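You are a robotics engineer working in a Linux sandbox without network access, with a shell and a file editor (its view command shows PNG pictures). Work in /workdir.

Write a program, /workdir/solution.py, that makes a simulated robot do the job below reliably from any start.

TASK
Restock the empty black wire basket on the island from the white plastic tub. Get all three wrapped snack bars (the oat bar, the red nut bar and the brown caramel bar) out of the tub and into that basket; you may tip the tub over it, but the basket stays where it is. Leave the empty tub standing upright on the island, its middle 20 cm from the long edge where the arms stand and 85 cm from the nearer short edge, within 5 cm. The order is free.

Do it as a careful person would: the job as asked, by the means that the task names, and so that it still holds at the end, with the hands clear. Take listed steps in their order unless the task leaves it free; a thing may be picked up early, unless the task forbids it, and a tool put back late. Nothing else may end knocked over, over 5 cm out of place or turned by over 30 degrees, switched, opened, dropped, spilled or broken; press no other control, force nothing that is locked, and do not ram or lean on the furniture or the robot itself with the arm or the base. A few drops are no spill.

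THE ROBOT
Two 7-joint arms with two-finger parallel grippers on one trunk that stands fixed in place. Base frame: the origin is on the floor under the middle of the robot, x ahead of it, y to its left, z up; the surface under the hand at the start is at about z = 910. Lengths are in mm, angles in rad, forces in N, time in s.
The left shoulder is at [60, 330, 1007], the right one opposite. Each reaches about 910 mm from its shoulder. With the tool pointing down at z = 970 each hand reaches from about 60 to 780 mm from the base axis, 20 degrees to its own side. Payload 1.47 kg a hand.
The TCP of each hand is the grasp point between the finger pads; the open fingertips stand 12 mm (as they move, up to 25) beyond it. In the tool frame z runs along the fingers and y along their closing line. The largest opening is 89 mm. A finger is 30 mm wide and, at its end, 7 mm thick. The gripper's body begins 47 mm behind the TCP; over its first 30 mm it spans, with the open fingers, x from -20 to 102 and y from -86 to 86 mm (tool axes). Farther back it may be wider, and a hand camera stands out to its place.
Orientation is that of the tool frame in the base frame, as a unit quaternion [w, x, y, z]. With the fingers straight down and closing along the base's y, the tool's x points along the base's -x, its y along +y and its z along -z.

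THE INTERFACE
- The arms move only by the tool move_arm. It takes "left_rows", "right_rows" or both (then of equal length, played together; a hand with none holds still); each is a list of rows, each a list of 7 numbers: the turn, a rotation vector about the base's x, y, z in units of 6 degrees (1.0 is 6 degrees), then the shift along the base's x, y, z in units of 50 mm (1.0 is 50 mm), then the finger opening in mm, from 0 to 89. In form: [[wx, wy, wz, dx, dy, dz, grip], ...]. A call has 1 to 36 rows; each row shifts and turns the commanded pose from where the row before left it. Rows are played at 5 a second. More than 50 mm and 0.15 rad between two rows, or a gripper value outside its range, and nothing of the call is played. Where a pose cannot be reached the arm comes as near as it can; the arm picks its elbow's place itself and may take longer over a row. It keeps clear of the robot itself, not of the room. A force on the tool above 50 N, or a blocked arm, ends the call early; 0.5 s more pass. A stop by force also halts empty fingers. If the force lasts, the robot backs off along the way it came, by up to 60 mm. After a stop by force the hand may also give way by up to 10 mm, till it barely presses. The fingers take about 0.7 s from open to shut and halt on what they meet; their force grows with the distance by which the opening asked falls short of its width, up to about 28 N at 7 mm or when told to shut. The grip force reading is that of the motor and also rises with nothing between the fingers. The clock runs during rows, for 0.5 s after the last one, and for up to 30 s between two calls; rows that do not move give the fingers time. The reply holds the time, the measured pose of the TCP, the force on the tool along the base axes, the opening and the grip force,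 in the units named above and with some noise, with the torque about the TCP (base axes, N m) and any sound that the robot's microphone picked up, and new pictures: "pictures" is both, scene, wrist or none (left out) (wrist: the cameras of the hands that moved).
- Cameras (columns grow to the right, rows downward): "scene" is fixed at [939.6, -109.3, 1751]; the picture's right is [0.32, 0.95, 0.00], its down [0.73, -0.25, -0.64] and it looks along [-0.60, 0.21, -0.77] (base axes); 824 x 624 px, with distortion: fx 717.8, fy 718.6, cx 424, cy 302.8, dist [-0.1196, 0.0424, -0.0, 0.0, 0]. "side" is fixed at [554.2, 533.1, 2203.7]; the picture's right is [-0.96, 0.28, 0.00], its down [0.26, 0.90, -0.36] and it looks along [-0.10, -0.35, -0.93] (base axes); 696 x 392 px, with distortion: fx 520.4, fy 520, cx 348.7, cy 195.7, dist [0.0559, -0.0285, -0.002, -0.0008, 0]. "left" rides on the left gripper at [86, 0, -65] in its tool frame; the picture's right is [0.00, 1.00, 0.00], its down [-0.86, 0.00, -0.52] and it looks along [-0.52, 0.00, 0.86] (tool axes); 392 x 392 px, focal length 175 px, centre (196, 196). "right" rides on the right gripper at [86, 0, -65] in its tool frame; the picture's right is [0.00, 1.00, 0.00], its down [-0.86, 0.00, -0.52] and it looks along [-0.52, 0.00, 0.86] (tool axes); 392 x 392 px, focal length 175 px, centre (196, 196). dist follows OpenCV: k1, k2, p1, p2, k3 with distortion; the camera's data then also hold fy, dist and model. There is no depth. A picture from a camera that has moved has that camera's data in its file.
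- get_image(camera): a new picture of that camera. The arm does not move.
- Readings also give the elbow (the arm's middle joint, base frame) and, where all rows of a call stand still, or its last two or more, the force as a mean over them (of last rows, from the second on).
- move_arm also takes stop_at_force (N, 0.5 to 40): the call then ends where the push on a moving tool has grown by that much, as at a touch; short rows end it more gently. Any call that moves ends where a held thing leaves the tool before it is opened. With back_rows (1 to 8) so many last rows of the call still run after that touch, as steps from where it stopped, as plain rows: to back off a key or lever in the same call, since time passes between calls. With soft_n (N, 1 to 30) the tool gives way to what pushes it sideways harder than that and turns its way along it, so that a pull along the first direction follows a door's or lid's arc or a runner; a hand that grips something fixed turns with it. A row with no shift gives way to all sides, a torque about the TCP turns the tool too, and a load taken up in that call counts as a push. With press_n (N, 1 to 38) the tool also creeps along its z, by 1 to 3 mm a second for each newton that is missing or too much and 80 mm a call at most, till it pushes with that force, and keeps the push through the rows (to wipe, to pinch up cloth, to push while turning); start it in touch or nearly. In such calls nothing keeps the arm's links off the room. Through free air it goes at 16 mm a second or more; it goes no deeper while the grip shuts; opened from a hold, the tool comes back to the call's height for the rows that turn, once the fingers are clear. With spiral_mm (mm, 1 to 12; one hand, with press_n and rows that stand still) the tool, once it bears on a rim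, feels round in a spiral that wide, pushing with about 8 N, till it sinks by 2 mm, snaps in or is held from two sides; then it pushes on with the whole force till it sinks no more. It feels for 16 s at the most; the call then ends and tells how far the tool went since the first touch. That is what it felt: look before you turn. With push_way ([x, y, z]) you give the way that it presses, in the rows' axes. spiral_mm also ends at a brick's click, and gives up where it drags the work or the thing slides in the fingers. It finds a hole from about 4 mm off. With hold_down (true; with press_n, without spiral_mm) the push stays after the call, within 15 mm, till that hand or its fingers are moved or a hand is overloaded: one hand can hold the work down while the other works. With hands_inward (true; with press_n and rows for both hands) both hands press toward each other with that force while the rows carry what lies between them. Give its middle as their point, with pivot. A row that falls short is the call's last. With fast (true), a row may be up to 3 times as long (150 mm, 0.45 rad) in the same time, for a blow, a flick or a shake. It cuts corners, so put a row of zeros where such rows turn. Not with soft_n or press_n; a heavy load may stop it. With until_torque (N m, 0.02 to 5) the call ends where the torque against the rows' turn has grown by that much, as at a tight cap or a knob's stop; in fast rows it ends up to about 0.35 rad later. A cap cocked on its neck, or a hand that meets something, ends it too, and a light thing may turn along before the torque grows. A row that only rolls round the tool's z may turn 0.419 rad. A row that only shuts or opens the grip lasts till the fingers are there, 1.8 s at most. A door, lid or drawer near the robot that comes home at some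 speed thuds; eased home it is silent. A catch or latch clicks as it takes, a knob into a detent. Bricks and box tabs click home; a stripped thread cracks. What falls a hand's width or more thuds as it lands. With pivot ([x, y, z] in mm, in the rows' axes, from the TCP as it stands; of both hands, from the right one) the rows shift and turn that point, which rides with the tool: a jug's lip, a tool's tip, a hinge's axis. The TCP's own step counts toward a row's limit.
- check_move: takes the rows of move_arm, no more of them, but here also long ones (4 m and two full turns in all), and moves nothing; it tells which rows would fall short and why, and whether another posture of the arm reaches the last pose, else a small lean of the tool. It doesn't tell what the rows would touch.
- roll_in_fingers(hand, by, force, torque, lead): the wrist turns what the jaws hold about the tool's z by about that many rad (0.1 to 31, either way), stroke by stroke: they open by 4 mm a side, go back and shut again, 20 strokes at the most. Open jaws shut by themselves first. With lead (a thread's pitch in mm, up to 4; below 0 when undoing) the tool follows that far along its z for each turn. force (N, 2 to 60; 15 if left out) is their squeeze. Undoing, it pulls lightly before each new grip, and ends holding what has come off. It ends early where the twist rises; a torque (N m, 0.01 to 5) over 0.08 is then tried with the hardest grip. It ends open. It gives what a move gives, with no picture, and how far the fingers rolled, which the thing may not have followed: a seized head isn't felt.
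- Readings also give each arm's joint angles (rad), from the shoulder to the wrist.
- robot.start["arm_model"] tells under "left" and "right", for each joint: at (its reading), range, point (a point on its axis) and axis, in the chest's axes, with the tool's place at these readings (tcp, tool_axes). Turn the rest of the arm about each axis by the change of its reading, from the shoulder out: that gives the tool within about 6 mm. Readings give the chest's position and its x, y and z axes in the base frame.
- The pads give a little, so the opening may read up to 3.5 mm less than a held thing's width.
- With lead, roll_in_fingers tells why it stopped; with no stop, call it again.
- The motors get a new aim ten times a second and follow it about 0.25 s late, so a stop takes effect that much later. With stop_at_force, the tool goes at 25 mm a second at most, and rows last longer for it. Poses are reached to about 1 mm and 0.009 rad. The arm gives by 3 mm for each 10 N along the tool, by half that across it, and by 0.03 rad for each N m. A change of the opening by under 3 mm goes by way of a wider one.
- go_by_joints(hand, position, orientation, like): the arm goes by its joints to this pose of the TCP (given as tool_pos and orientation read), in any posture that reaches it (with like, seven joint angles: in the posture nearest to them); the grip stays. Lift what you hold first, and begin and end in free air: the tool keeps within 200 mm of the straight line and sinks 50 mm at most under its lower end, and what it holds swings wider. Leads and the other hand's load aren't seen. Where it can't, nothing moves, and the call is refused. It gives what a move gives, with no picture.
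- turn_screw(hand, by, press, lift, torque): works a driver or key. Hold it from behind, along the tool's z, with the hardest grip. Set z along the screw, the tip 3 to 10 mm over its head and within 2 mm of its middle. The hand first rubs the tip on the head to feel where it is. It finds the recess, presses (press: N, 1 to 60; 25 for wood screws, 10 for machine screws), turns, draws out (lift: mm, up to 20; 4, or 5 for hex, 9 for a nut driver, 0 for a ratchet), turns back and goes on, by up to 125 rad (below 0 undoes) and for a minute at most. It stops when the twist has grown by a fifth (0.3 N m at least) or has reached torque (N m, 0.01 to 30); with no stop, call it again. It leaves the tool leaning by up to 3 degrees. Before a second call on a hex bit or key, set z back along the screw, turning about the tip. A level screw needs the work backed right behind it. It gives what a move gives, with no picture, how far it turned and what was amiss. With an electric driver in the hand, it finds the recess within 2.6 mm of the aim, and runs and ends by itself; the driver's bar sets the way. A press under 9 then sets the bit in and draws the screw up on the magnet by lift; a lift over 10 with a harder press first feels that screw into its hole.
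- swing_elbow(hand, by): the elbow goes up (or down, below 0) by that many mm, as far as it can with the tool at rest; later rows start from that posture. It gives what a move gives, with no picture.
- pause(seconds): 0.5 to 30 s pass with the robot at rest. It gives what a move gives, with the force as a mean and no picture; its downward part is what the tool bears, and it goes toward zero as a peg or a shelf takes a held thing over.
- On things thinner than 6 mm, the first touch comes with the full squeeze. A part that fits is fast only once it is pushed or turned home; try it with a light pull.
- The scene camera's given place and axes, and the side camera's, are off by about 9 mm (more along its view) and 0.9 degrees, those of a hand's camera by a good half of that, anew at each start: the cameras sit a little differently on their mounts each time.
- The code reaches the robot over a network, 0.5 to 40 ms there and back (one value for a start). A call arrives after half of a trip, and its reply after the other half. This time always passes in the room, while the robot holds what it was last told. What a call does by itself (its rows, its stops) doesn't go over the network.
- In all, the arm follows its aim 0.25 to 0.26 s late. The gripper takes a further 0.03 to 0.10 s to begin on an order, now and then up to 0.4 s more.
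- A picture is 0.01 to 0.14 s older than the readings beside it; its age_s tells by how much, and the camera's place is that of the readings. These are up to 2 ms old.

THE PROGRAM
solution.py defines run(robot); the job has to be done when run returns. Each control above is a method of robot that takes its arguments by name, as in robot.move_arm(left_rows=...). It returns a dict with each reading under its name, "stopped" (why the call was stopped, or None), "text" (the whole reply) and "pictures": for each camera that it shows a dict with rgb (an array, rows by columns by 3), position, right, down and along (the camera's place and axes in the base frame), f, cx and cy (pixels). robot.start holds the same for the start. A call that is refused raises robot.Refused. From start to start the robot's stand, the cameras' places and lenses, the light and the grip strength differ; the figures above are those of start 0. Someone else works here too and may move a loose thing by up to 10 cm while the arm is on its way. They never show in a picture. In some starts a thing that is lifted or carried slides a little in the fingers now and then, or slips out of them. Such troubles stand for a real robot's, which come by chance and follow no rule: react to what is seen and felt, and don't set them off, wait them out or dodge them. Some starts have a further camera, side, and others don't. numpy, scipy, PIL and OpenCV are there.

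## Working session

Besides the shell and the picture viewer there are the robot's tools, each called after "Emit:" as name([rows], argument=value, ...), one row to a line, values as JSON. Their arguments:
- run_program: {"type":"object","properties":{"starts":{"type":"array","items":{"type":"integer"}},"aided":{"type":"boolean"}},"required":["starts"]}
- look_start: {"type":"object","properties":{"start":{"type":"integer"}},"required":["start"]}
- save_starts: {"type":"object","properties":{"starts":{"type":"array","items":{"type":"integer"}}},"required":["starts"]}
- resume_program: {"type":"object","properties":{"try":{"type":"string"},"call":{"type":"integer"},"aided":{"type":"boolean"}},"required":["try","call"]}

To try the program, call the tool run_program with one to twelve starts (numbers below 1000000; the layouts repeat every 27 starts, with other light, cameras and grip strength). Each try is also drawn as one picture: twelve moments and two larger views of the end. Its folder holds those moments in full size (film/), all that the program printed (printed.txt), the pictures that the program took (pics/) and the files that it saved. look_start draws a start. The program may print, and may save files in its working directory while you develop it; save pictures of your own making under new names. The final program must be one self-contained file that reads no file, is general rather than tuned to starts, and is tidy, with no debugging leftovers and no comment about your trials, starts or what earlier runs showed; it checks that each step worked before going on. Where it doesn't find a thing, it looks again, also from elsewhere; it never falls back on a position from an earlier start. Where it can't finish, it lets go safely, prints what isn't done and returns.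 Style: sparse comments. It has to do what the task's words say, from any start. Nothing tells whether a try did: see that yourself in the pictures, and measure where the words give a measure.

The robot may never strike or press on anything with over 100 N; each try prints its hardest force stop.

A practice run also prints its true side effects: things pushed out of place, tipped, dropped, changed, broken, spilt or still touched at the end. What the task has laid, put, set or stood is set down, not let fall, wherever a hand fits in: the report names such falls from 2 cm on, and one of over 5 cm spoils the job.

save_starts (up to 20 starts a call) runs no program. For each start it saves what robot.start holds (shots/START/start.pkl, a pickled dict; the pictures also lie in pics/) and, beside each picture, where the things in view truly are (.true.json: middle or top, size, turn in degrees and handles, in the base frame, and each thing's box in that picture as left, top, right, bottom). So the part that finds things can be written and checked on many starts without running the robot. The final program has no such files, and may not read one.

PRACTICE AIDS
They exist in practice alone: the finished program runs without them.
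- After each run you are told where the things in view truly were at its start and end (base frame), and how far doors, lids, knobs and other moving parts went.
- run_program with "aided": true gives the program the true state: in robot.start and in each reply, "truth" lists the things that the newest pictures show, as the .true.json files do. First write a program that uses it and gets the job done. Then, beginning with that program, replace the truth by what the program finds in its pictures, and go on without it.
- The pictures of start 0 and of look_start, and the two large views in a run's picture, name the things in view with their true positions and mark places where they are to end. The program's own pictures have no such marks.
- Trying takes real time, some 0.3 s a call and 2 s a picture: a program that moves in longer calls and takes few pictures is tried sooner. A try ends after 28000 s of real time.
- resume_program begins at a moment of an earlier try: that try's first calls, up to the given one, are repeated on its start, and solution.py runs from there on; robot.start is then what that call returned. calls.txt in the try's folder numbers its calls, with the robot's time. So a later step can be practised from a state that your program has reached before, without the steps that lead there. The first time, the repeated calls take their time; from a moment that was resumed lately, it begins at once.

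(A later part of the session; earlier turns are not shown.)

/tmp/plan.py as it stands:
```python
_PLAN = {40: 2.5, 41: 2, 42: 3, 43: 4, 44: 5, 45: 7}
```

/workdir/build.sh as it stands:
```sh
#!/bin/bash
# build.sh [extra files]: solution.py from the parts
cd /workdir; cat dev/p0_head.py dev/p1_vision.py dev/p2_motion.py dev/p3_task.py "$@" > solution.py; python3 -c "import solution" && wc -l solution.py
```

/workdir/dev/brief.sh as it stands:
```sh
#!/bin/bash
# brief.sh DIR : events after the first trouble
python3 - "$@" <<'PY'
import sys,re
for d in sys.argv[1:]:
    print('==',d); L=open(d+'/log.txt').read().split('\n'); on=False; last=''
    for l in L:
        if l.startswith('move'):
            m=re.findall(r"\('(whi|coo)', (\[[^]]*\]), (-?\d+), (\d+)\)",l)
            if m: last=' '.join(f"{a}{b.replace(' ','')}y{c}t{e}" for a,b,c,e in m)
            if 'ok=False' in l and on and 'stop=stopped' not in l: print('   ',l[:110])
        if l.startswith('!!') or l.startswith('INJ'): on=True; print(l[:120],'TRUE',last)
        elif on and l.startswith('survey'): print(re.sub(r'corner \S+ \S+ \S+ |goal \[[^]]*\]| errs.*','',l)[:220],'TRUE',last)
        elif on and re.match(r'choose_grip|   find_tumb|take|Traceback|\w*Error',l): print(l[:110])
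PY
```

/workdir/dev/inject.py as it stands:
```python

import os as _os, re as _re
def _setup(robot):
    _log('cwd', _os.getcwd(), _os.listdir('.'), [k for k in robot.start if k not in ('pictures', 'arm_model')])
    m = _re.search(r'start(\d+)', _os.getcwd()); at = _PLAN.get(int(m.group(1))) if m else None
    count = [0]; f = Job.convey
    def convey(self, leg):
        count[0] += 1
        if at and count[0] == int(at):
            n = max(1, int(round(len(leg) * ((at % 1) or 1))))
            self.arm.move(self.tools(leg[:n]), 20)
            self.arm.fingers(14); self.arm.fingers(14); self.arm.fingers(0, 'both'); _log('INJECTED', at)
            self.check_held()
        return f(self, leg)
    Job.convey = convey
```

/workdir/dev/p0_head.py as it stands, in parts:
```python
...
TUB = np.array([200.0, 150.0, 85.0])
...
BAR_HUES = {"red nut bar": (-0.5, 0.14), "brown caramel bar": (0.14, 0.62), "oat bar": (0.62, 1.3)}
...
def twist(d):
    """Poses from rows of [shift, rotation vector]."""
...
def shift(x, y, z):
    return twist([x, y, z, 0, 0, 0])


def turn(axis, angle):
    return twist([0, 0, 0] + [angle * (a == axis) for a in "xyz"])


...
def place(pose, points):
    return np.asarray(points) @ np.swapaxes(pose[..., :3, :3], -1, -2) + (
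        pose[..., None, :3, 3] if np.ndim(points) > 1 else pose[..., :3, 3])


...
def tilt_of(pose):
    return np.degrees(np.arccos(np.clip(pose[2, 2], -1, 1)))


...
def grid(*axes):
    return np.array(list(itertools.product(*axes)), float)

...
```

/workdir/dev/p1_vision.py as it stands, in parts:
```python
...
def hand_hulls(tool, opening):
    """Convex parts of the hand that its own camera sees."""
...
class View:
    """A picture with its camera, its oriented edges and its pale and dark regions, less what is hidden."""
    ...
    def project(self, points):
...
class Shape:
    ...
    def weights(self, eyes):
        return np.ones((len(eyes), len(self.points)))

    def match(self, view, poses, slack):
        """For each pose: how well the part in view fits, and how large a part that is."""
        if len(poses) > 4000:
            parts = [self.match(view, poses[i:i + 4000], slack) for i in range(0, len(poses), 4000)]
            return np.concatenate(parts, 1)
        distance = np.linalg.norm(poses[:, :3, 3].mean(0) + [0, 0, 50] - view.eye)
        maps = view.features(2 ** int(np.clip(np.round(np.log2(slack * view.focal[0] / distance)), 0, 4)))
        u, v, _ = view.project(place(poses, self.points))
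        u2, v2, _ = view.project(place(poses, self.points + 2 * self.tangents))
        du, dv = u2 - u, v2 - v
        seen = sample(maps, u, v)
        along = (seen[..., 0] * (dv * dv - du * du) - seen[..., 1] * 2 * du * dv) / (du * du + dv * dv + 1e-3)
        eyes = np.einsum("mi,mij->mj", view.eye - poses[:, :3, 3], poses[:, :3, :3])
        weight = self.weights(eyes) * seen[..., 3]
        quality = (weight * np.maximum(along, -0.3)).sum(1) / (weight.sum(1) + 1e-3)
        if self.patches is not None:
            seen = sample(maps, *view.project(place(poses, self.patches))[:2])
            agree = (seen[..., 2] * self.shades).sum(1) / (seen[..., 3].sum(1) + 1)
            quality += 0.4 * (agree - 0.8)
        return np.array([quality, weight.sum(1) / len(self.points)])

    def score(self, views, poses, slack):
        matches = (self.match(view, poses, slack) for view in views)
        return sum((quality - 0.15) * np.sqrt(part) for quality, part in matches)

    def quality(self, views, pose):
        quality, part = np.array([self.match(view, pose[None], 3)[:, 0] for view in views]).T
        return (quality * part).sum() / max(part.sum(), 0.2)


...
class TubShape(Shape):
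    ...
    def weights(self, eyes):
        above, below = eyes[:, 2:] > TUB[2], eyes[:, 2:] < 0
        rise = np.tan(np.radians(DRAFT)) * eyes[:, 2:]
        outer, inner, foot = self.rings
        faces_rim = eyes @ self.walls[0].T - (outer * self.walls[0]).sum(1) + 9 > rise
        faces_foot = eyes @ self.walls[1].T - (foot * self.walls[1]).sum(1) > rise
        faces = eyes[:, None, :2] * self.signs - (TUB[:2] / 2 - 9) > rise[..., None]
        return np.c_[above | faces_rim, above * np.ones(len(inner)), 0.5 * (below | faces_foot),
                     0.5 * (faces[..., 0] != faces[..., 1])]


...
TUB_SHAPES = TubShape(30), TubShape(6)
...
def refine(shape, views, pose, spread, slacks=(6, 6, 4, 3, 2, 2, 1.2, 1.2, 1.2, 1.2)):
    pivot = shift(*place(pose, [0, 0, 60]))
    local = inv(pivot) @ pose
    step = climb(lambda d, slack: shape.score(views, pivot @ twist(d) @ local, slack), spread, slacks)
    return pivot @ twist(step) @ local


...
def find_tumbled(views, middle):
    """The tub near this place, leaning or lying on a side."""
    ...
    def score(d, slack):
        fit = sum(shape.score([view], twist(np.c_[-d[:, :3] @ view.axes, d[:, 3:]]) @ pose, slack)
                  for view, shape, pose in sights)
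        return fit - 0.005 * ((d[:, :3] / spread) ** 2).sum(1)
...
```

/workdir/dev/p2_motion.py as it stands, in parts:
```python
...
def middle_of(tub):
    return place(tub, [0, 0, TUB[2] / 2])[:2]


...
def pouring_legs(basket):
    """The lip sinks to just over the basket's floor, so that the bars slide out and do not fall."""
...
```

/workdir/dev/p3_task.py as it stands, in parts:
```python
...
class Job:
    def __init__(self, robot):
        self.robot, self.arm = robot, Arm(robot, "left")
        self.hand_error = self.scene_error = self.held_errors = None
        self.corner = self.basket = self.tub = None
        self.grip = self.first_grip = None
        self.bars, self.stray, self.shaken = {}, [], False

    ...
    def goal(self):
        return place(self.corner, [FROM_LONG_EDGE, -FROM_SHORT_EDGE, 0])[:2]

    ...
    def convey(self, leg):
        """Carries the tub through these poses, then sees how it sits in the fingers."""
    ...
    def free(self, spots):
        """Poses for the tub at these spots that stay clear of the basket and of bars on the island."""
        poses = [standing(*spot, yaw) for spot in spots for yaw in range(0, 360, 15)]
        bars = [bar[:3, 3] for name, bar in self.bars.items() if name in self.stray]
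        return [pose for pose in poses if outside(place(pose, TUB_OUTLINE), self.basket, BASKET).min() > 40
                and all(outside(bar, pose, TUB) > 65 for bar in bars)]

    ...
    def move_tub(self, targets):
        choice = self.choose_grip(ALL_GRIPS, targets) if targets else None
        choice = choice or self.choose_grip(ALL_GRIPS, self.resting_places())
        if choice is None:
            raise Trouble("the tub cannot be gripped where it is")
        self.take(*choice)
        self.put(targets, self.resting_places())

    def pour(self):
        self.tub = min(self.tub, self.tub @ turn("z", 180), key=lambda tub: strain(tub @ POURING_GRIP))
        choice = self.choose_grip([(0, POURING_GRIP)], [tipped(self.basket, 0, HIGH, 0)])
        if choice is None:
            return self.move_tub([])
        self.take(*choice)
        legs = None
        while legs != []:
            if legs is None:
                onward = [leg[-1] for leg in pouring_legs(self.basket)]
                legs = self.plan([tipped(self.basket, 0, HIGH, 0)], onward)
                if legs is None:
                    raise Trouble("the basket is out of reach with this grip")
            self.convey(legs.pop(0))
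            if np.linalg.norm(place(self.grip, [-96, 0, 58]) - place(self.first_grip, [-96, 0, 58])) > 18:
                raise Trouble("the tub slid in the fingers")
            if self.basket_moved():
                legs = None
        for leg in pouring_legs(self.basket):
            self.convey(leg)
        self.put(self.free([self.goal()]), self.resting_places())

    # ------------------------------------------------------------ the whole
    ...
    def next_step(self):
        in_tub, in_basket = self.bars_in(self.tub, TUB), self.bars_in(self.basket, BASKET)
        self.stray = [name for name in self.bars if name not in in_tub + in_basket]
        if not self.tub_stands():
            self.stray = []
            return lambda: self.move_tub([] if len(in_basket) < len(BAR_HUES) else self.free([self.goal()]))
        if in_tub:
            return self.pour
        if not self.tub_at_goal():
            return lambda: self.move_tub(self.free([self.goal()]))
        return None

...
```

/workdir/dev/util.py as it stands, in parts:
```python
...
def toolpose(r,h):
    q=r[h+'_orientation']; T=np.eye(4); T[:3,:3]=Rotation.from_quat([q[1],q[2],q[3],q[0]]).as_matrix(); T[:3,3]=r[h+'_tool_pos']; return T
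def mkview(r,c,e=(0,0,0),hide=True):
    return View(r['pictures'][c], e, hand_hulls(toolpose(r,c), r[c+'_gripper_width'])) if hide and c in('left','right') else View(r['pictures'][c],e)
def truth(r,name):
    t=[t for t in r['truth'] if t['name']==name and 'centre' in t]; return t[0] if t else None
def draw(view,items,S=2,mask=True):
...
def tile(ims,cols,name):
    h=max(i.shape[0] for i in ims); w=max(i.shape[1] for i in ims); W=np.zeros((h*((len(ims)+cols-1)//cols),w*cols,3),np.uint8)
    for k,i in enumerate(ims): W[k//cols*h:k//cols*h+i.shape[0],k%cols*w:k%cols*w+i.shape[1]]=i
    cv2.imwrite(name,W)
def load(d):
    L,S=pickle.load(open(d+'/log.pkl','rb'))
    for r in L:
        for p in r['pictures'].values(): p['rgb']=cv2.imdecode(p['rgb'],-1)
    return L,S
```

```bash
cd /workdir; python3 - <<'EOF'
t=open('dev/p3_task.py').read()
t=t.replace("self.bars, self.stray, self.shaken = {}, [], False","self.bars, self.stray = {}, []\n        self.shaken = self.poured = False")
t=t.replace('''        for leg in pouring_legs(self.basket):
            self.convey(leg)
''','''        for leg in pouring_legs(self.basket):
            self.convey(leg)
            self.poured = self.poured or tilt_of(self.tub) > 105
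''')
t=t.replace("self.move_tub([] if len(in_basket) < len(BAR_HUES) else self.free([self.goal()]))","self.move_tub(self.free([self.goal()]) if self.poured else [])")
open('dev/p3_task.py','w').write(t)
EOF
sed -i 's/self.arm.fingers(14); self.arm.fingers(14);/self.arm.fingers(45); self.arm.fingers(45);/' dev/inject.py
echo '_PLAN = {46: 2, 47: 3, 48: 6, 49: 7, 50: 8, 51: 9.5, 52: 9, 53: 2.8}' > /tmp/plan.py; ./build.sh dev/debug.py dev/inject.py /tmp/plan.py
```

```text
935 solution.py
```

Emit:
run_program(starts=[46,47,48,49,50,51,52,53], aided=true)

```text
start 46: the program ran to its end; ended at 149 s after 58 calls; force stops 0; side effects: none; picture: runs/012_start46/film.png
truly, at the start (base frame, mm): snack bar middle [586.0, -4.0, 924.0], turned 92.0 degrees; cookie basket top [600.0, 300.0, 915.0], turned 90.0 degrees; snack bar middle [618.0, 45.0, 924.0], turned 92.0 degrees; snack bar middle [551.0, 20.0, 924.0], turned 90.0 degrees; white tub middle [599.0, 20.0, 952.0], turned 90.0 degrees; island snack end top [560.0, -800.0, 910.0], turned 90.0 degrees; cookie basket middle [600.0, 300.0, 955.0], turned 90.0 degrees
truly, at the end (base frame, mm): snack bar middle [586.0, 347.0, 925.0], turned -91.0 degrees; cookie basket top [600.0, 301.0, 915.0], turned 90.0 degrees; snack bar middle [628.0, 341.0, 925.0], turned -90.0 degrees; snack bar middle [548.0, 344.0, 925.0], turned -92.0 degrees; white tub middle [569.0, -211.0, 952.0], turned 15.0 degrees; island snack end top [560.0, -800.0, 910.0], turned 90.0 degrees; cookie basket middle [600.0, 301.0, 955.0], turned 90.0 degrees
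the tub slipped out of the fingers

start 47: the program ran to its end; ended at 114 s after 46 calls; force stops 0; side effects: none; picture: runs/012_start47/film.png
truly, at the start (base frame, mm): snack bar middle [586.0, -54.0, 924.0], turned 92.0 degrees; cookie basket top [600.0, 250.0, 915.0], turned 90.0 degrees; snack bar middle [618.0, -5.0, 924.0], turned 92.0 degrees; snack bar middle [551.0, -30.0, 924.0], turned 90.0 degrees; white tub middle [599.0, -30.0, 952.0], turned 90.0 degrees
truly, at the end (base frame, mm): snack bar middle [583.0, 294.0, 925.0], turned -89.0 degrees; cookie basket top [600.0, 250.0, 915.0], turned 90.0 degrees; snack bar middle [621.0, 290.0, 925.0], turned -90.0 degrees; snack bar middle [546.0, 288.0, 925.0], turned -88.0 degrees; white tub middle [567.0, -263.0, 952.0], turned 15.0 degrees; island snack end top [560.0, -850.0, 910.0], turned 90.0 degrees; cookie basket middle [600.0, 250.0, 955.0], turned 90.0 degrees
the tub slid in the fingers
the tub slipped out of the fingers

start 48: the program ran to its end; ended at 84 s after 34 calls; force stops 0; side effects: none; picture: runs/012_start48/film.png
truly, at the start (base frame, mm): snack bar middle [586.0, -5.0, 924.0], turned 92.0 degrees; cookie basket top [600.0, 300.0, 915.0], turned 90.0 degrees; snack bar middle [618.0, 45.0, 924.0], turned 92.0 degrees; snack bar middle [551.0, 20.0, 924.0], turned 90.0 degrees; white tub middle [599.0, 20.0, 952.0], turned 90.0 degrees; island snack end top [560.0, -800.0, 910.0], turned 90.0 degrees; cookie basket middle [600.0, 300.0, 955.0], turned 90.0 degrees
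truly, at the end (base frame, mm): snack bar middle [589.0, 336.0, 925.0], turned -90.0 degrees; cookie basket top [600.0, 300.0, 915.0], turned 90.0 degrees; snack bar middle [630.0, 333.0, 925.0], turned -93.0 degrees; snack bar middle [546.0, 338.0, 925.0], turned -91.0 degrees; white tub middle [568.0, -217.0, 952.0], turned 15.0 degrees; island snack end top [560.0, -800.0, 910.0], turned 90.0 degrees; cookie basket middle [600.0, 300.0, 955.0], turned 90.0 degrees

start 49: the program ran to its end; ended at 126 s after 55 calls; force stops 0; side effects: sachet box tipped; picture: runs/012_start49/film.png
truly, at the start (base frame, mm): snack bar middle [586.0, -5.0, 924.0], turned 92.0 degrees; cookie basket top [600.0, 300.0, 915.0], turned 90.0 degrees; snack bar middle [618.0, 45.0, 924.0], turned 92.0 degrees; snack bar middle [551.0, 20.0, 924.0], turned 90.0 degrees; white tub middle [599.0, 20.0, 952.0], turned 90.0 degrees; island snack end top [560.0, -800.0, 910.0], turned 90.0 degrees; cookie basket middle [600.0, 300.0, 955.0], turned 90.0 degrees
truly, at the end (base frame, mm): snack bar middle [585.0, 344.0, 926.0], turned -90.0 degrees; cookie basket top [600.0, 300.0, 915.0], turned 90.0 degrees; snack bar middle [620.0, 346.0, 927.0], turned -92.0 degrees; snack bar middle [545.0, 342.0, 927.0], turned -82.0 degrees; white tub middle [598.0, 263.0, 1011.0], turned 92.0 degrees; island snack end top [560.0, -800.0, 910.0], turned 90.0 degrees; cookie basket middle [600.0, 300.0, 955.0], turned 90.0 degrees
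the tub slipped out of the fingers
the fingers did not shut on the tub's wall
the fingers did not shut on the tub's wall
the left hand did not get there (out of reach)
the left hand did not get there (out of reach)
the left hand did not get there (out of reach)
the left hand did not get there (out of reach)
the left hand did not get there (out of reach)

start 50: the program ran to its end; ended at 86 s after 35 calls; force stops 0; side effects: none; picture: runs/012_start50/film.png
truly, at the start (base frame, mm): snack bar middle [586.0, -5.0, 924.0], turned 92.0 degrees; cookie basket top [600.0, 300.0, 915.0], turned 90.0 degrees; snack bar middle [618.0, 45.0, 924.0], turned 92.0 degrees; snack bar middle [551.0, 20.0, 924.0], turned 90.0 degrees; white tub middle [599.0, 20.0, 952.0], turned 90.0 degrees
truly, at the end (base frame, mm): snack bar middle [583.0, 342.0, 925.0], turned -87.0 degrees; cookie basket top [600.0, 300.0, 915.0], turned 90.0 degrees; snack bar middle [623.0, 337.0, 925.0], turned -92.0 degrees; snack bar middle [546.0, 346.0, 925.0], turned -86.0 degrees; white tub middle [570.0, -211.0, 952.0], turned -1.0 degrees; island snack end top [560.0, -800.0, 910.0], turned 90.0 degrees; cookie basket middle [600.0, 300.0, 955.0], turned 90.0 degrees

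start 51: the program ran to its end; ended at 108 s after 43 calls; force stops 0; side effects: none; picture: runs/012_start51/film.png
truly, at the start (base frame, mm): snack bar middle [586.0, -5.0, 924.0], turned 92.0 degrees; cookie basket top [600.0, 300.0, 915.0], turned 90.0 degrees; snack bar middle [618.0, 45.0, 924.0], turned 92.0 degrees; snack bar middle [551.0, 20.0, 924.0], turned 90.0 degrees; white tub middle [599.0, 20.0, 952.0], turned 90.0 degrees; island snack end top [560.0, -800.0, 910.0], turned 90.0 degrees; cookie basket middle [600.0, 300.0, 955.0], turned 90.0 degrees
truly, at the end (base frame, mm): snack bar middle [581.0, 344.0, 925.0], turned -85.0 degrees; cookie basket top [600.0, 300.0, 915.0], turned 90.0 degrees; snack bar middle [616.0, 361.0, 925.0], turned -82.0 degrees; snack bar middle [543.0, 340.0, 925.0], turned -90.0 degrees; white tub middle [568.0, -212.0, 952.0], turned 14.0 degrees; island snack end top [560.0, -800.0, 910.0], turned 90.0 degrees; cookie basket middle [600.0, 300.0, 955.0], turned 90.0 degrees
the tub slipped out of the fingers

start 52: the program ran to its end; ended at 95 s after 36 calls; force stops 0; side effects: none; picture: runs/012_start52/film.png
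truly, at the start (base frame, mm): snack bar middle [586.0, -5.0, 924.0], turned 92.0 degrees; cookie basket top [600.0, 300.0, 915.0], turned 90.0 degrees; snack bar middle [618.0, 45.0, 924.0], turned 92.0 degrees; snack bar middle [551.0, 20.0, 924.0], turned 90.0 degrees; white tub middle [599.0, 20.0, 952.0], turned 90.0 degrees; cookie basket middle [600.0, 300.0, 955.0], turned 90.0 degrees
truly, at the end (base frame, mm): snack bar middle [584.0, 342.0, 925.0], turned -89.0 degrees; cookie basket top [600.0, 300.0, 915.0], turned 90.0 degrees; snack bar middle [620.0, 337.0, 925.0], turned -91.0 degrees; snack bar middle [546.0, 341.0, 925.0], turned -88.0 degrees; white tub middle [568.0, -210.0, 952.0], turned 15.0 degrees; island snack end top [560.0, -800.0, 910.0], turned 90.0 degrees; cookie basket middle [600.0, 300.0, 955.0], turned 90.0 degrees

start 53: the program ran to its end; ended at 148 s after 59 calls; force stops 0; side effects: none; picture: runs/012_start53/film.png
truly, at the start (base frame, mm): snack bar middle [586.0, -5.0, 924.0], turned 92.0 degrees; cookie basket top [600.0, 300.0, 915.0], turned 90.0 degrees; snack bar middle [618.0, 45.0, 924.0], turned 92.0 degrees; snack bar middle [551.0, 20.0, 924.0], turned 90.0 degrees; white tub middle [599.0, 20.0, 952.0], turned 90.0 degrees; cookie basket middle [600.0, 300.0, 955.0], turned 90.0 degrees
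truly, at the end (base frame, mm): snack bar middle [585.0, 337.0, 925.0], turned -90.0 degrees; cookie basket top [600.0, 300.0, 915.0], turned 90.0 degrees; snack bar middle [620.0, 334.0, 925.0], turned -91.0 degrees; snack bar middle [550.0, 340.0, 925.0], turned -90.0 degrees; white tub middle [570.0, -210.0, 952.0], turned 15.0 degrees; island snack end top [560.0, -800.0, 910.0], turned 90.0 degrees; cookie basket middle [600.0, 300.0, 955.0], turned 90.0 degrees
the tub slipped out of the fingers
```

```bash
cd /workdir; dev/brief.sh runs/012_* | cut -c1-230
```

```text
== runs/012_start46
INJECTED 2 TRUE whi[603,89,996]y90t34 coo[600,300,955]y90t0
   find_tumbled (600,110,959 y-90 t33) q=0.87
survey basket (598,299,910 y90 t0) tub (600,110,959 y-90 t33)  bars ['red(552,85,910 y90 t0)', 'bro(640,87,910 y78 t0)', 'oat(592,87,910 y84 t0)'] TRUE whi[603,89,996]y90t34 coo[600,300,955]y90t0
choose_grip (-96,0,58 y92 t159) 50 cpu1.3
take None tub (603,112,961 y-90 t33) cpu1.5
   find_tumbled (558,-2,909 y90 t2) q=0.92
survey basket (598,299,910 y90 t0) tub (557,-1,910 y90 t0)  bars ['red(510,-18,910 y90 t0)', 'bro(587,-20,910 y90 t0)', 'oat(545,-25,910 y90 t0)'] TRUE whi[559,-1,952]y90t0
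choose_grip (-96,0,58 y-92 t159) 50 cpu0.0
take None tub (558,-1,910 y90 t0) cpu1.5
survey basket (598,299,910 y90 t0) tub (566,-209,910 y15 t0)  bars ['red(542,335,910 y90 t0)', 'bro(622,332,910 y90 t0)', 'oat(584,340,910 y90 t0)'] TRUE whi[569,-211,952]y15t0 coo[600,301,955]y90t0
== runs/012_start47
INJECTED 3 TRUE whi[535,-49,952]y81t0 coo[600,250,955]y90t0
   find_tumbled (533,-49,912 y82 t1) q=0.95
survey basket (599,248,910 y90 t0) tub (534,-49,910 y82 t0)  bars ['red(490,-34,910 y78 t0)', 'bro(557,-31,910 y84 t0)', 'oat(522,-64,910 y78 t0)'] TRUE whi[535,-49,952]y81t0 coo[600,250,955]y90t0
choose_grip (-96,0,58 y-92 t159) 50 cpu0.0
take None tub (535,-50,910 y81 t0) cpu1.7
survey basket (599,247,910 y90 t0) tub (565,-260,910 y15 t0)  bars ['red(543,281,910 y90 t0)', 'bro(620,284,910 y90 t0)', 'oat(583,286,910 y90 t0)'] TRUE whi[567,-263,952]y15t0 coo[600,250,955]y90t0
== runs/012_start48
INJECTED 6 TRUE whi[600,264,1026]y92t85 coo[600,300,955]y90t0
survey basket (599,296,910 y90 t0) tub (567,-217,910 y15 t0)  bars ['red(545,327,910 y90 t0)', 'bro(628,321,910 y84 t0)', 'oat(588,324,910 y90 t0)'] TRUE whi[568,-217,952]y15t0 coo[600,300,955]y90t0
== runs/012_start49
INJECTED 7 TRUE whi[598,263,1011]y92t85 coo[600,300,955]y90t0
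   find_tumbled (477,235,931 y-91 t61) q=0.46
survey basket (597,299,910 y90 t0) tub (477,235,931 y-91 t61)  bars ['red(541,340,910 y96 t0)', 'bro(616,345,910 y90 t0)', 'oat(581,342,910 y90 t0)'] TRUE whi[598,263,1011]y92t85
choose_grip (96,0,58 y88 t159) 50 cpu1.3
!! take Trouble("the fingers did not shut on the tub's wall") TRUE whi[598,263,1011]y92t85 coo[600,300,955]y90t0
   find_tumbled (490,93,954 y-92 t61) q=0.46
survey basket (597,299,910 y90 t0) tub (490,93,954 y-92 t61)  bars ['red(541,342,910 y96 t0)', 'bro(616,345,910 y90 t0)', 'oat(581,342,910 y90 t0)'] TRUE whi[598,263,1011]y92t85
choose_grip (-96,0,58 y92 t159) 50 cpu1.5
!! take Trouble("the fingers did not shut on the tub's wall") TRUE whi[598,263,1011]y92t85 coo[600,300,955]y90t0
    move #34 t=105.2 left (364,187,985 y-7 t99) want (349,187,1057 y-7 t99) ok=False w=50.0 F=[0.6, 0.2, -1.1] q=[
    move #36 t=109.4 left (489,132,1192 y-1 t154) want (500,60,1190 y-1 t155) ok=False w=88.7 F=[0.4, 1.0, -0.8] q
!! survey Trouble('the left hand did not get there (out of reach)') TRUE whi[598,263,1011]y92t85 coo[600,300,955]y90t0
    move #37 t=110.1 left (486,133,1195 y-1 t154) want (452,132,1288 y-1 t154) ok=False w=88.7 F=[0.8, -0.4, 0.2] 
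    move #39 t=113.4 left (490,134,1193 y-1 t155) want (500,60,1190 y-1 t155) ok=False w=88.7 F=[-0.9, 0.0, 1.0] q
!! survey Trouble('the left hand did not get there (out of reach)') TRUE whi[598,263,1011]y92t85 coo[600,300,955]y90t0
    move #40 t=114.1 left (487,134,1197 y-1 t155) want (454,134,1290 y-1 t155) ok=False w=88.7 F=[-0.4, -0.4, 0.3]
    move #42 t=117.5 left (493,136,1194 y-1 t155) want (500,60,1190 y-1 t155) ok=False w=88.7 F=[0.3, -0.7, -0.4] 
!! survey Trouble('the left hand did not get there (out of reach)') TRUE whi[598,263,1011]y92t85 coo[600,300,955]y90t0
    move #43 t=118.3 left (490,136,1197 y-1 t154) want (457,136,1291 y-1 t155) ok=False w=88.7 F=[-0.4, 0.2, 0.2] 
    move #45 t=121.7 left (493,134,1192 y-1 t155) want (500,60,1190 y-1 t155) ok=False w=88.7 F=[0.1, 0.3, -0.2] q
!! survey Trouble('the left hand did not get there (out of reach)') TRUE whi[598,263,1011]y92t85 coo[600,300,955]y90t0
    move #46 t=122.4 left (488,136,1199 y-1 t154) want (457,134,1289 y-1 t155) ok=False w=88.7 F=[0.4, -0.5, -0.7]
    move #48 t=125.5 left (492,143,1198 y-1 t155) want (500,60,1190 y-1 t155) ok=False w=88.7 F=[0.5, 0.4, 0.3] q=
!! survey Trouble('the left hand did not get there (out of reach)') TRUE whi[598,263,1011]y92t85 coo[600,300,955]y90t0
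    move #49 t=126.2 left (489,142,1201 y-1 t155) want (455,142,1295 y-1 t155) ok=False w=88.7 F=[1.1, 0.0, -0.3] 
== runs/012_start50
INJECTED 8 TRUE whi[601,281,1128]y-87t111 coo[600,300,955]y90t0
survey basket (600,300,910 y90 t0) tub (570,-209,910 y-0 t0)  bars ['red(544,342,910 y96 t0)', 'bro(622,331,910 y90 t0)', 'oat(584,336,910 y96 t0)'] TRUE whi[570,-211,952]y-1t0 coo[600,300,955]y90t0
== runs/012_start51
INJECTED 9.5 TRUE whi[612,230,1009]y96t40 coo[600,300,955]y90t0
   find_tumbled (611,200,977 y95 t40) q=0.76
survey basket (597,301,910 y90 t0) tub (611,200,977 y95 t40)  bars ['red(538,345,910 y90 t0)', 'bro(608,393,910 y96 t0)', 'oat(578,356,910 y96 t0)'] TRUE whi[612,230,1009]y96t40
choose_grip (-96,0,58 y-92 t159) 50 cpu0.4
take None tub (609,200,976 y95 t40) cpu1.3
   find_tumbled (566,-213,910 y-166 t3) q=0.83
survey basket (597,301,910 y90 t0) tub (565,-209,910 y14 t0)  bars ['red(536,335,910 y90 t0)', 'bro(611,353,910 y96 t0)', 'oat(576,338,910 y96 t0)'] TRUE whi[568,-212,952]y14t0 coo[600,300,955]y90t0
== runs/012_start52
INJECTED 9 TRUE whi[602,206,1039]y88t9 coo[600,300,955]y90t0
survey basket (599,299,910 y90 t0) tub (567,-204,910 y15 t0)  bars ['red(545,335,910 y90 t0)', 'bro(620,332,910 y90 t0)', 'oat(582,335,910 y90 t0)'] TRUE whi[568,-210,952]y15t0 coo[600,300,955]y90t0
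== runs/012_start53
INJECTED 2.8 TRUE whi[601,78,994]y90t31 coo[600,300,955]y90t0
   find_tumbled (599,98,957 y-90 t30) q=0.87
survey basket (599,300,910 y90 t0) tub (599,98,957 y-90 t30)  bars ['red(551,73,910 y90 t0)', 'bro(639,75,910 y78 t0)', 'oat(591,75,910 y84 t0)'] TRUE whi[601,78,994]y90t31 coo[600,300,955]y90t0
choose_grip (-96,0,58 y92 t159) 50 cpu1.3
take None tub (600,100,959 y-90 t31) cpu1.3
   find_tumbled (558,-2,913 y90 t1) q=0.92
survey basket (599,301,910 y90 t0) tub (559,1,910 y90 t0)  bars ['red(511,-17,910 y90 t0)', 'bro(589,-17,910 y90 t0)', 'oat(546,-25,910 y90 t0)'] TRUE whi[559,1,952]y90t0
choose_grip (-96,0,58 y-92 t159) 50 cpu0.0
take None tub (559,-1,910 y90 t0) cpu2.0
survey basket (600,300,910 y90 t0) tub (569,-207,910 y15 t0)  bars ['red(546,335,910 y90 t0)', 'bro(619,328,910 y90 t0)', 'oat(584,330,910 y90 t0)'] TRUE whi[570,-210,952]y15t0 coo[600,300,955]y90t0
```

```bash
cd /workdir; cat > dev/t12.py <<'EOF'
exec(open('/workdir/dev/util.py').read())
d=sys.argv[1]; n=int(sys.argv[2])
L,S=load(d)
name,i,st=[s for s in S if s[0]=='survey'][n]
views=[mkview(r,'left',st['hand_error']) for r in L[i-2:i+1]]+[mkview([r for r in L[i-2:i+1] if 'scene' in r['pictures']][0],'scene',st['scene_error'])]
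ims=[draw(v,[(TUB_SHAPES[1],st['tub'])],S=2) for v in views]; ims[3]=cv2.resize(ims[3],(1035,784))[:,200:984]
tile(ims,2,'/tmp/a.png')
EOF
python3 dev/t12.py runs/012_start49 1; grep "^move" runs/012_start49/log.txt | sed -n '16,38p' | sed 's/ F=\[[^]]*\]//; s/ stop=.*//' 
```

```text
move #15 t=44.9 left (599,360,1115 y18 t76) want (599,360,1115 y18 t76) ok=True w=44.8 q=[-0.3, 0.4, -0.3, 1.9, 1.7, 2.0, -0.6]
move #16 t=46.0 left (599,360,1115 y18 t76) want (599,360,1115 y18 t76) ok=True w=44.8 q=[-0.3, 0.4, -0.3, 1.9, 1.7, 2.0, -0.6]
move #17 t=47.6 left (599,360,1115 y18 t76) want (599,360,1115 y18 t76) ok=True w=0.0 q=[-0.3, 0.4, -0.3, 1.9, 1.7, 2.0, -0.6]
move #18 t=49.1 left (572,436,1152 y18 t76) want (571,437,1150 y18 t76) ok=True w=0.0 q=[-0.4, 0.4, -0.3, 1.8, 1.7, 2.1, -0.5]
move #19 t=52.5 left (468,321,1210 y-1 t155) want (470,320,1210 y-1 t155) ok=True w=88.8 q=[-0.2, -0.5, 0.2, 2.0, 0.1, 1.2, -0.1]
move #20 t=54.4 left (503,58,1190 y-1 t155) want (500,60,1190 y-1 t155) ok=True w=88.8 q=[-0.2, -0.2, 0.8, 1.7, -0.1, 1.2, 0.6]
move #21 t=56.1 left (427,-140,1201 y-1 t155) want (430,-140,1200 y-1 t155) ok=True w=88.8 q=[0.5, 0.4, 1.0, 1.0, -0.8, 1.7, 1.2]
move #22 t=68.3 left (344,134,967 y-24 t99) want (346,133,967 y-24 t99) ok=True w=49.9 q=[0.5, -0.7, 0.8, 3.0, -1.5, 0.9, 2.4]
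move #23 t=72.7 left (431,139,962 y-15 t99) want (429,140,963 y-15 t99) ok=True w=49.9 q=[0.2, -0.4, 0.7, 2.8, -1.9, 0.9, 2.6]
move #24 t=74.2 left (431,139,962 y-15 t99) want (431,139,962 y-15 t99) ok=True w=0.0 q=[0.2, -0.4, 0.7, 2.8, -1.9, 0.9, 2.6]
move #25 t=75.8 left (431,139,962 y-15 t99) want (431,139,962 y-15 t99) ok=True w=49.5 q=[0.2, -0.4, 0.7, 2.8, -1.9, 0.9, 2.6]
move #26 t=77.5 left (347,132,1045 y-15 t99) want (347,132,1045 y-15 t99) ok=True w=49.5 q=[0.6, -0.9, 0.5, 3.0, -1.3, 0.8, 2.0]
move #27 t=79.6 left (470,322,1212 y-1 t155) want (470,320,1210 y-1 t155) ok=True w=88.7 q=[1.0, -0.7, -0.6, 1.9, -0.5, 1.4, 0.4]
move #28 t=81.6 left (501,59,1188 y-1 t155) want (500,60,1190 y-1 t155) ok=True w=88.7 q=[1.1, -0.1, -0.4, 1.7, -0.3, 1.3, 0.7]
move #29 t=83.5 left (429,-141,1200 y-2 t155) want (430,-140,1200 y-1 t155) ok=True w=88.7 q=[1.2, 0.3, -0.3, 1.1, -0.3, 1.5, 1.0]
move #30 t=96.5 left (368,200,1002 y-17 t99) want (365,197,1002 y-18 t99) ok=True w=49.8 q=[0.4, -1.2, 0.2, 3.2, -2.2, 0.4, 2.4]
move #31 t=101.0 left (432,179,973 y-7 t99) want (434,179,973 y-6 t99) ok=True w=49.8 q=[0.4, -0.6, 0.2, 3.0, -2.4, 0.7, 2.8]
move #32 t=102.5 left (432,179,974 y-7 t99) want (432,179,973 y-7 t99) ok=True w=0.0 q=[0.4, -0.6, 0.2, 3.0, -2.4, 0.7, 2.8]
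move #33 t=104.1 left (432,179,974 y-7 t99) want (432,179,974 y-7 t99) ok=True w=50.0 q=[0.4, -0.6, 0.2, 3.0, -2.4, 0.7, 2.8]
move #34 t=105.2 left (364,187,985 y-7 t99) want (349,187,1057 y-7 t99) ok=False w=50.0 q=[0.4, -1.1, 0.4, 3.2, -2.1, 0.4, 2.5]
move #35 t=107.5 left (471,319,1210 y-1 t155) want (470,320,1210 y-1 t155) ok=True w=88.7 q=[-1.9, -0.3, 1.5, 1.3, -2.6, -1.5, 2.8]
move #36 t=109.4 left (489,132,1192 y-1 t154) want (500,60,1190 y-1 t155) ok=False w=88.7 q=[-1.9, -0.7, 1.4, 1.0, -2.3, -1.6, 3.1]
move #37 t=110.1 left (486,133,1195 y-1 t154) want (452,132,1288 y-1 t154) ok=False w=88.7 q=[-1.9, -0.7, 1.4, 1.0, -2.3, -1.7, 3.1]
```

View /tmp/a.png

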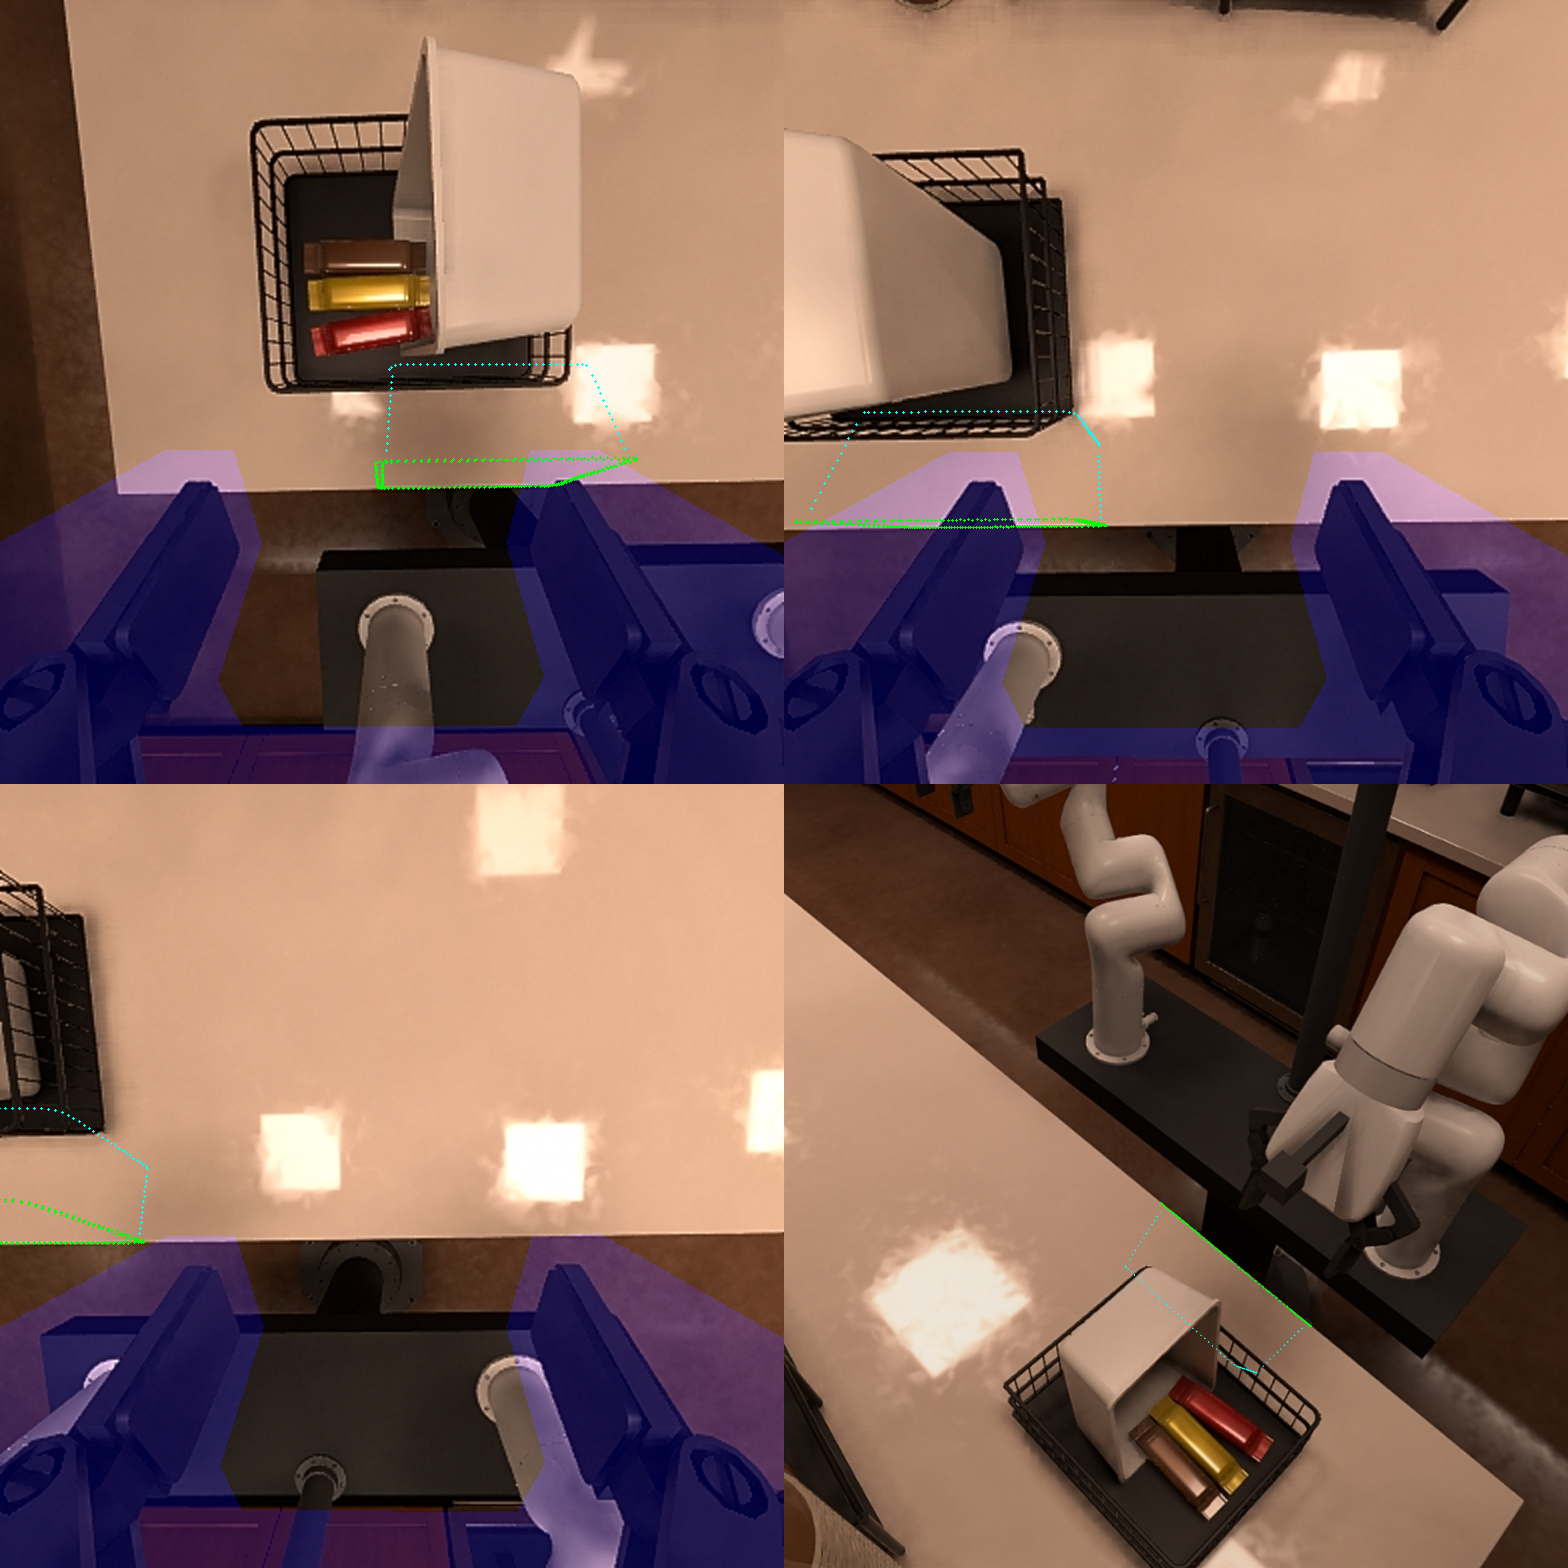

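```bash
cd /workdir; python3 - <<'EOF'
s=open('dev/p1_vision.py').read()
s=s.replace('''        u, v, _ = view.project(place(poses, self.points))
        u2''','''        u, v, depth = view.project(place(poses, self.points))
        u2''')
s=s.replace('''        along = (seen[..., 0] * (dv * dv - du * du) - seen[..., 1] * 2 * du * dv) / (du * du + dv * dv + 1e-3)
''','''        length = np.hypot(du, dv) + 1e-3
        along = (seen[..., 0] * (dv * dv - du * du) - seen[..., 1] * 2 * du * dv) / length ** 2
''')
s=s.replace("weight = self.weights(eyes) * seen[..., 3]","weight = self.weights(eyes) * seen[..., 3] * np.minimum(length * depth / (2 * view.focal[0]), 1)")
s=s.replace('''        above, below = eyes[:, 2:] > TUB[2], eyes[:, 2:] < 0
''','''        above = np.clip(2.5 * (eyes[:, 2:] - TUB[2]) / np.linalg.norm(eyes, axis=1, keepdims=True), 0, 1)
        below = eyes[:, 2:] < 0
''')
s=s.replace("np.c_[above | faces_rim, above","np.c_[np.maximum(above, faces_rim), above")
open('dev/p1_vision.py','w').write(s)
EOF
cat > dev/t13.py <<'EOF'
exec(open('/workdir/dev/util.py').read())
def cases(pats):
    for d in sorted(sum([glob.glob(p) for p in pats],[])):
        L,S=load(d); prev=None
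        for k,(name,i,st) in enumerate(S):
            if name=='locate':
                tr=[truth(r,'white tub') for r in L[i-2:i+1]]; tr=[t for t in tr if t]
                if tr and (tr[0]['tilt']>5 or abs(tr[0]['centre'][2]-952)>3) and prev is not None:
                    yield d,L,i,st,tr[0],prev
            if name=='convey': prev=st['tub']
def views_of(L,i,st,edges=True):
    C=st['corner']; hid=[place(C,grid([-7,7],[y,y-150],[0])) for y in range(0,-1200,-150)]+[place(C,grid([x,x+150],[-7,7],[0])) for x in range(0,600,150)] if edges else []
    vs=[View(r['pictures']['left'],st['hand_error'],hand_hulls(toolpose(r,'left'),89)+hid) for r in L[i-2:i+1]]
    return vs+[View([r for r in L[i-2:i+1] if 'scene' in r['pictures']][0]['pictures']['scene'],st['scene_error'],hid)]
if __name__=='__main__':
  for d,L,i,st,tr,prev in cases(['runs/011*','runs/012*']):
    for lit in (True,False):
      for edges in (False,True):
        TUB_SHAPES=TubShape(30,lit),TubShape(6,lit)
        vs=views_of(L,i,st,edges); t0=time.time()
        p,q=find_tumbled(vs,middle_of(prev))
        a=np.radians(tr['tilt']); T=twist([0,0,0,0,0,90])@turn('y',tr['tilt']*(1 if tr['centre'][1]>st['basket'][1,3]-130 else -1)); T=shift(*(tr['centre']-place(T,[0,0,42.5])))@T
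        T=refine(TUB_SHAPES[1],vs,T,np.array([3,3,3,2,2,2.]))
        print(d[-2:],lit,edges,'err',np.linalg.norm(place(p,[0,0,42.5])-tr['centre']).round(),round(tilt_of(p)-tr['tilt']),f"q {q:.2f} s {TUB_SHAPES[1].score(vs,p[None],1.2)[0]:.2f} coarse {TUB_SHAPES[0].score(vs,p[None],8)[0]:.2f} | true q {TUB_SHAPES[1].quality(vs,T):.2f} s {TUB_SHAPES[1].score(vs,T[None],1.2)[0]:.2f} coarse {TUB_SHAPES[0].score(vs,T[None],8)[0]:.2f}",round(time.time()-t0))
EOF
python3 dev/t13.py
```

```text
43 True False err 5.0 0 q 0.77 s 0.89 coarse 1.67 | true q 0.77 s 0.89 coarse 1.67 5
43 True True err 5.0 0 q 0.77 s 0.89 coarse 1.66 | true q 0.77 s 0.89 coarse 1.66 4
43 False False err 4.0 -1 q 0.77 s 0.90 coarse 1.86 | true q 0.77 s 0.91 coarse 1.86 4
43 False True err 4.0 -1 q 0.77 s 0.90 coarse 1.86 | true q 0.77 s 0.90 coarse 1.85 4
44 True False err 3.0 0 q 0.81 s 0.82 coarse 1.57 | true q 0.81 s 0.83 coarse 1.56 4
44 True True err 3.0 0 q 0.80 s 0.83 coarse 1.55 | true q 0.80 s 0.83 coarse 1.55 4
44 False False err 9.0 0 q 0.78 s 0.88 coarse 1.66 | true q 0.79 s 0.85 coarse 1.69 4
44 False True err 9.0 0 q 0.78 s 0.88 coarse 1.66 | true q 0.79 s 0.84 coarse 1.70 4
46 True False err 4.0 -1 q 0.87 s 1.53 coarse 2.51 | true q 0.87 s 1.53 coarse 2.51 4
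46 True True err 4.0 -1 q 0.87 s 1.53 coarse 2.51 | true q 0.87 s 1.53 coarse 2.51 4
46 False False err 4.0 -1 q 0.80 s 1.35 coarse 2.39 | true q 0.81 s 1.34 coarse 2.40 4
46 False True err 4.0 -1 q 0.84 s 1.35 coarse 2.39 | true q 0.85 s 1.35 coarse 2.39 4
49 True False err 47.0 -12 q 0.39 s 0.27 coarse 0.52 | true q 0.42 s 0.24 coarse 0.55 5
49 True True err 66.0 -24 q 0.30 s 0.26 coarse 0.97 | true q 0.42 s 0.24 coarse 0.54 5
49 False False err 101.0 -77 q 0.63 s 0.64 coarse 1.61 | true q 0.64 s 0.54 coarse 0.97 5
49 False True err 101.0 -77 q 0.63 s 0.64 coarse 1.61 | true q 0.63 s 0.54 coarse 0.97 5
49 True False err 208.0 4 q 0.53 s 0.46 coarse 0.87 | true q 0.42 s 0.21 coarse 0.54 5
49 True True err 48.0 -12 q 0.39 s 0.29 coarse 0.48 | true q 0.42 s 0.21 coarse 0.54 5
49 False False err 100.0 -77 q 0.62 s 0.63 coarse 1.62 | true q 0.62 s 0.52 coarse 0.97 5
49 False True err 100.0 -77 q 0.62 s 0.63 coarse 1.62 | true q 0.62 s 0.52 coarse 0.97 5
51 True False err 4.0 0 q 0.75 s 0.80 coarse 1.46 | true q 0.76 s 0.80 coarse 1.48 5
51 True True err 4.0 0 q 0.75 s 0.80 coarse 1.46 | true q 0.76 s 0.80 coarse 1.45 5
51 False False err 2.0 -1 q 0.77 s 0.78 coarse 1.61 | true q 0.75 s 0.73 coarse 1.69 5
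51 False True err 2.0 -1 q 0.77 s 0.78 coarse 1.61 | true q 0.75 s 0.65 coarse 1.68 5
53 True False err 2.0 -1 q 0.89 s 1.57 coarse 2.62 | true q 0.89 s 1.57 coarse 2.62 5
53 True True err 2.0 -1 q 0.88 s 1.56 coarse 2.60 | true q 0.88 s 1.56 coarse 2.60 5
53 False False err 2.0 -1 q 0.81 s 1.37 coarse 2.57 | true q 0.81 s 1.37 coarse 2.57 5
53 False True err 2.0 -1 q 0.81 s 1.37 coarse 2.55 | true q 0.81 s 1.37 coarse 2.55 4
```

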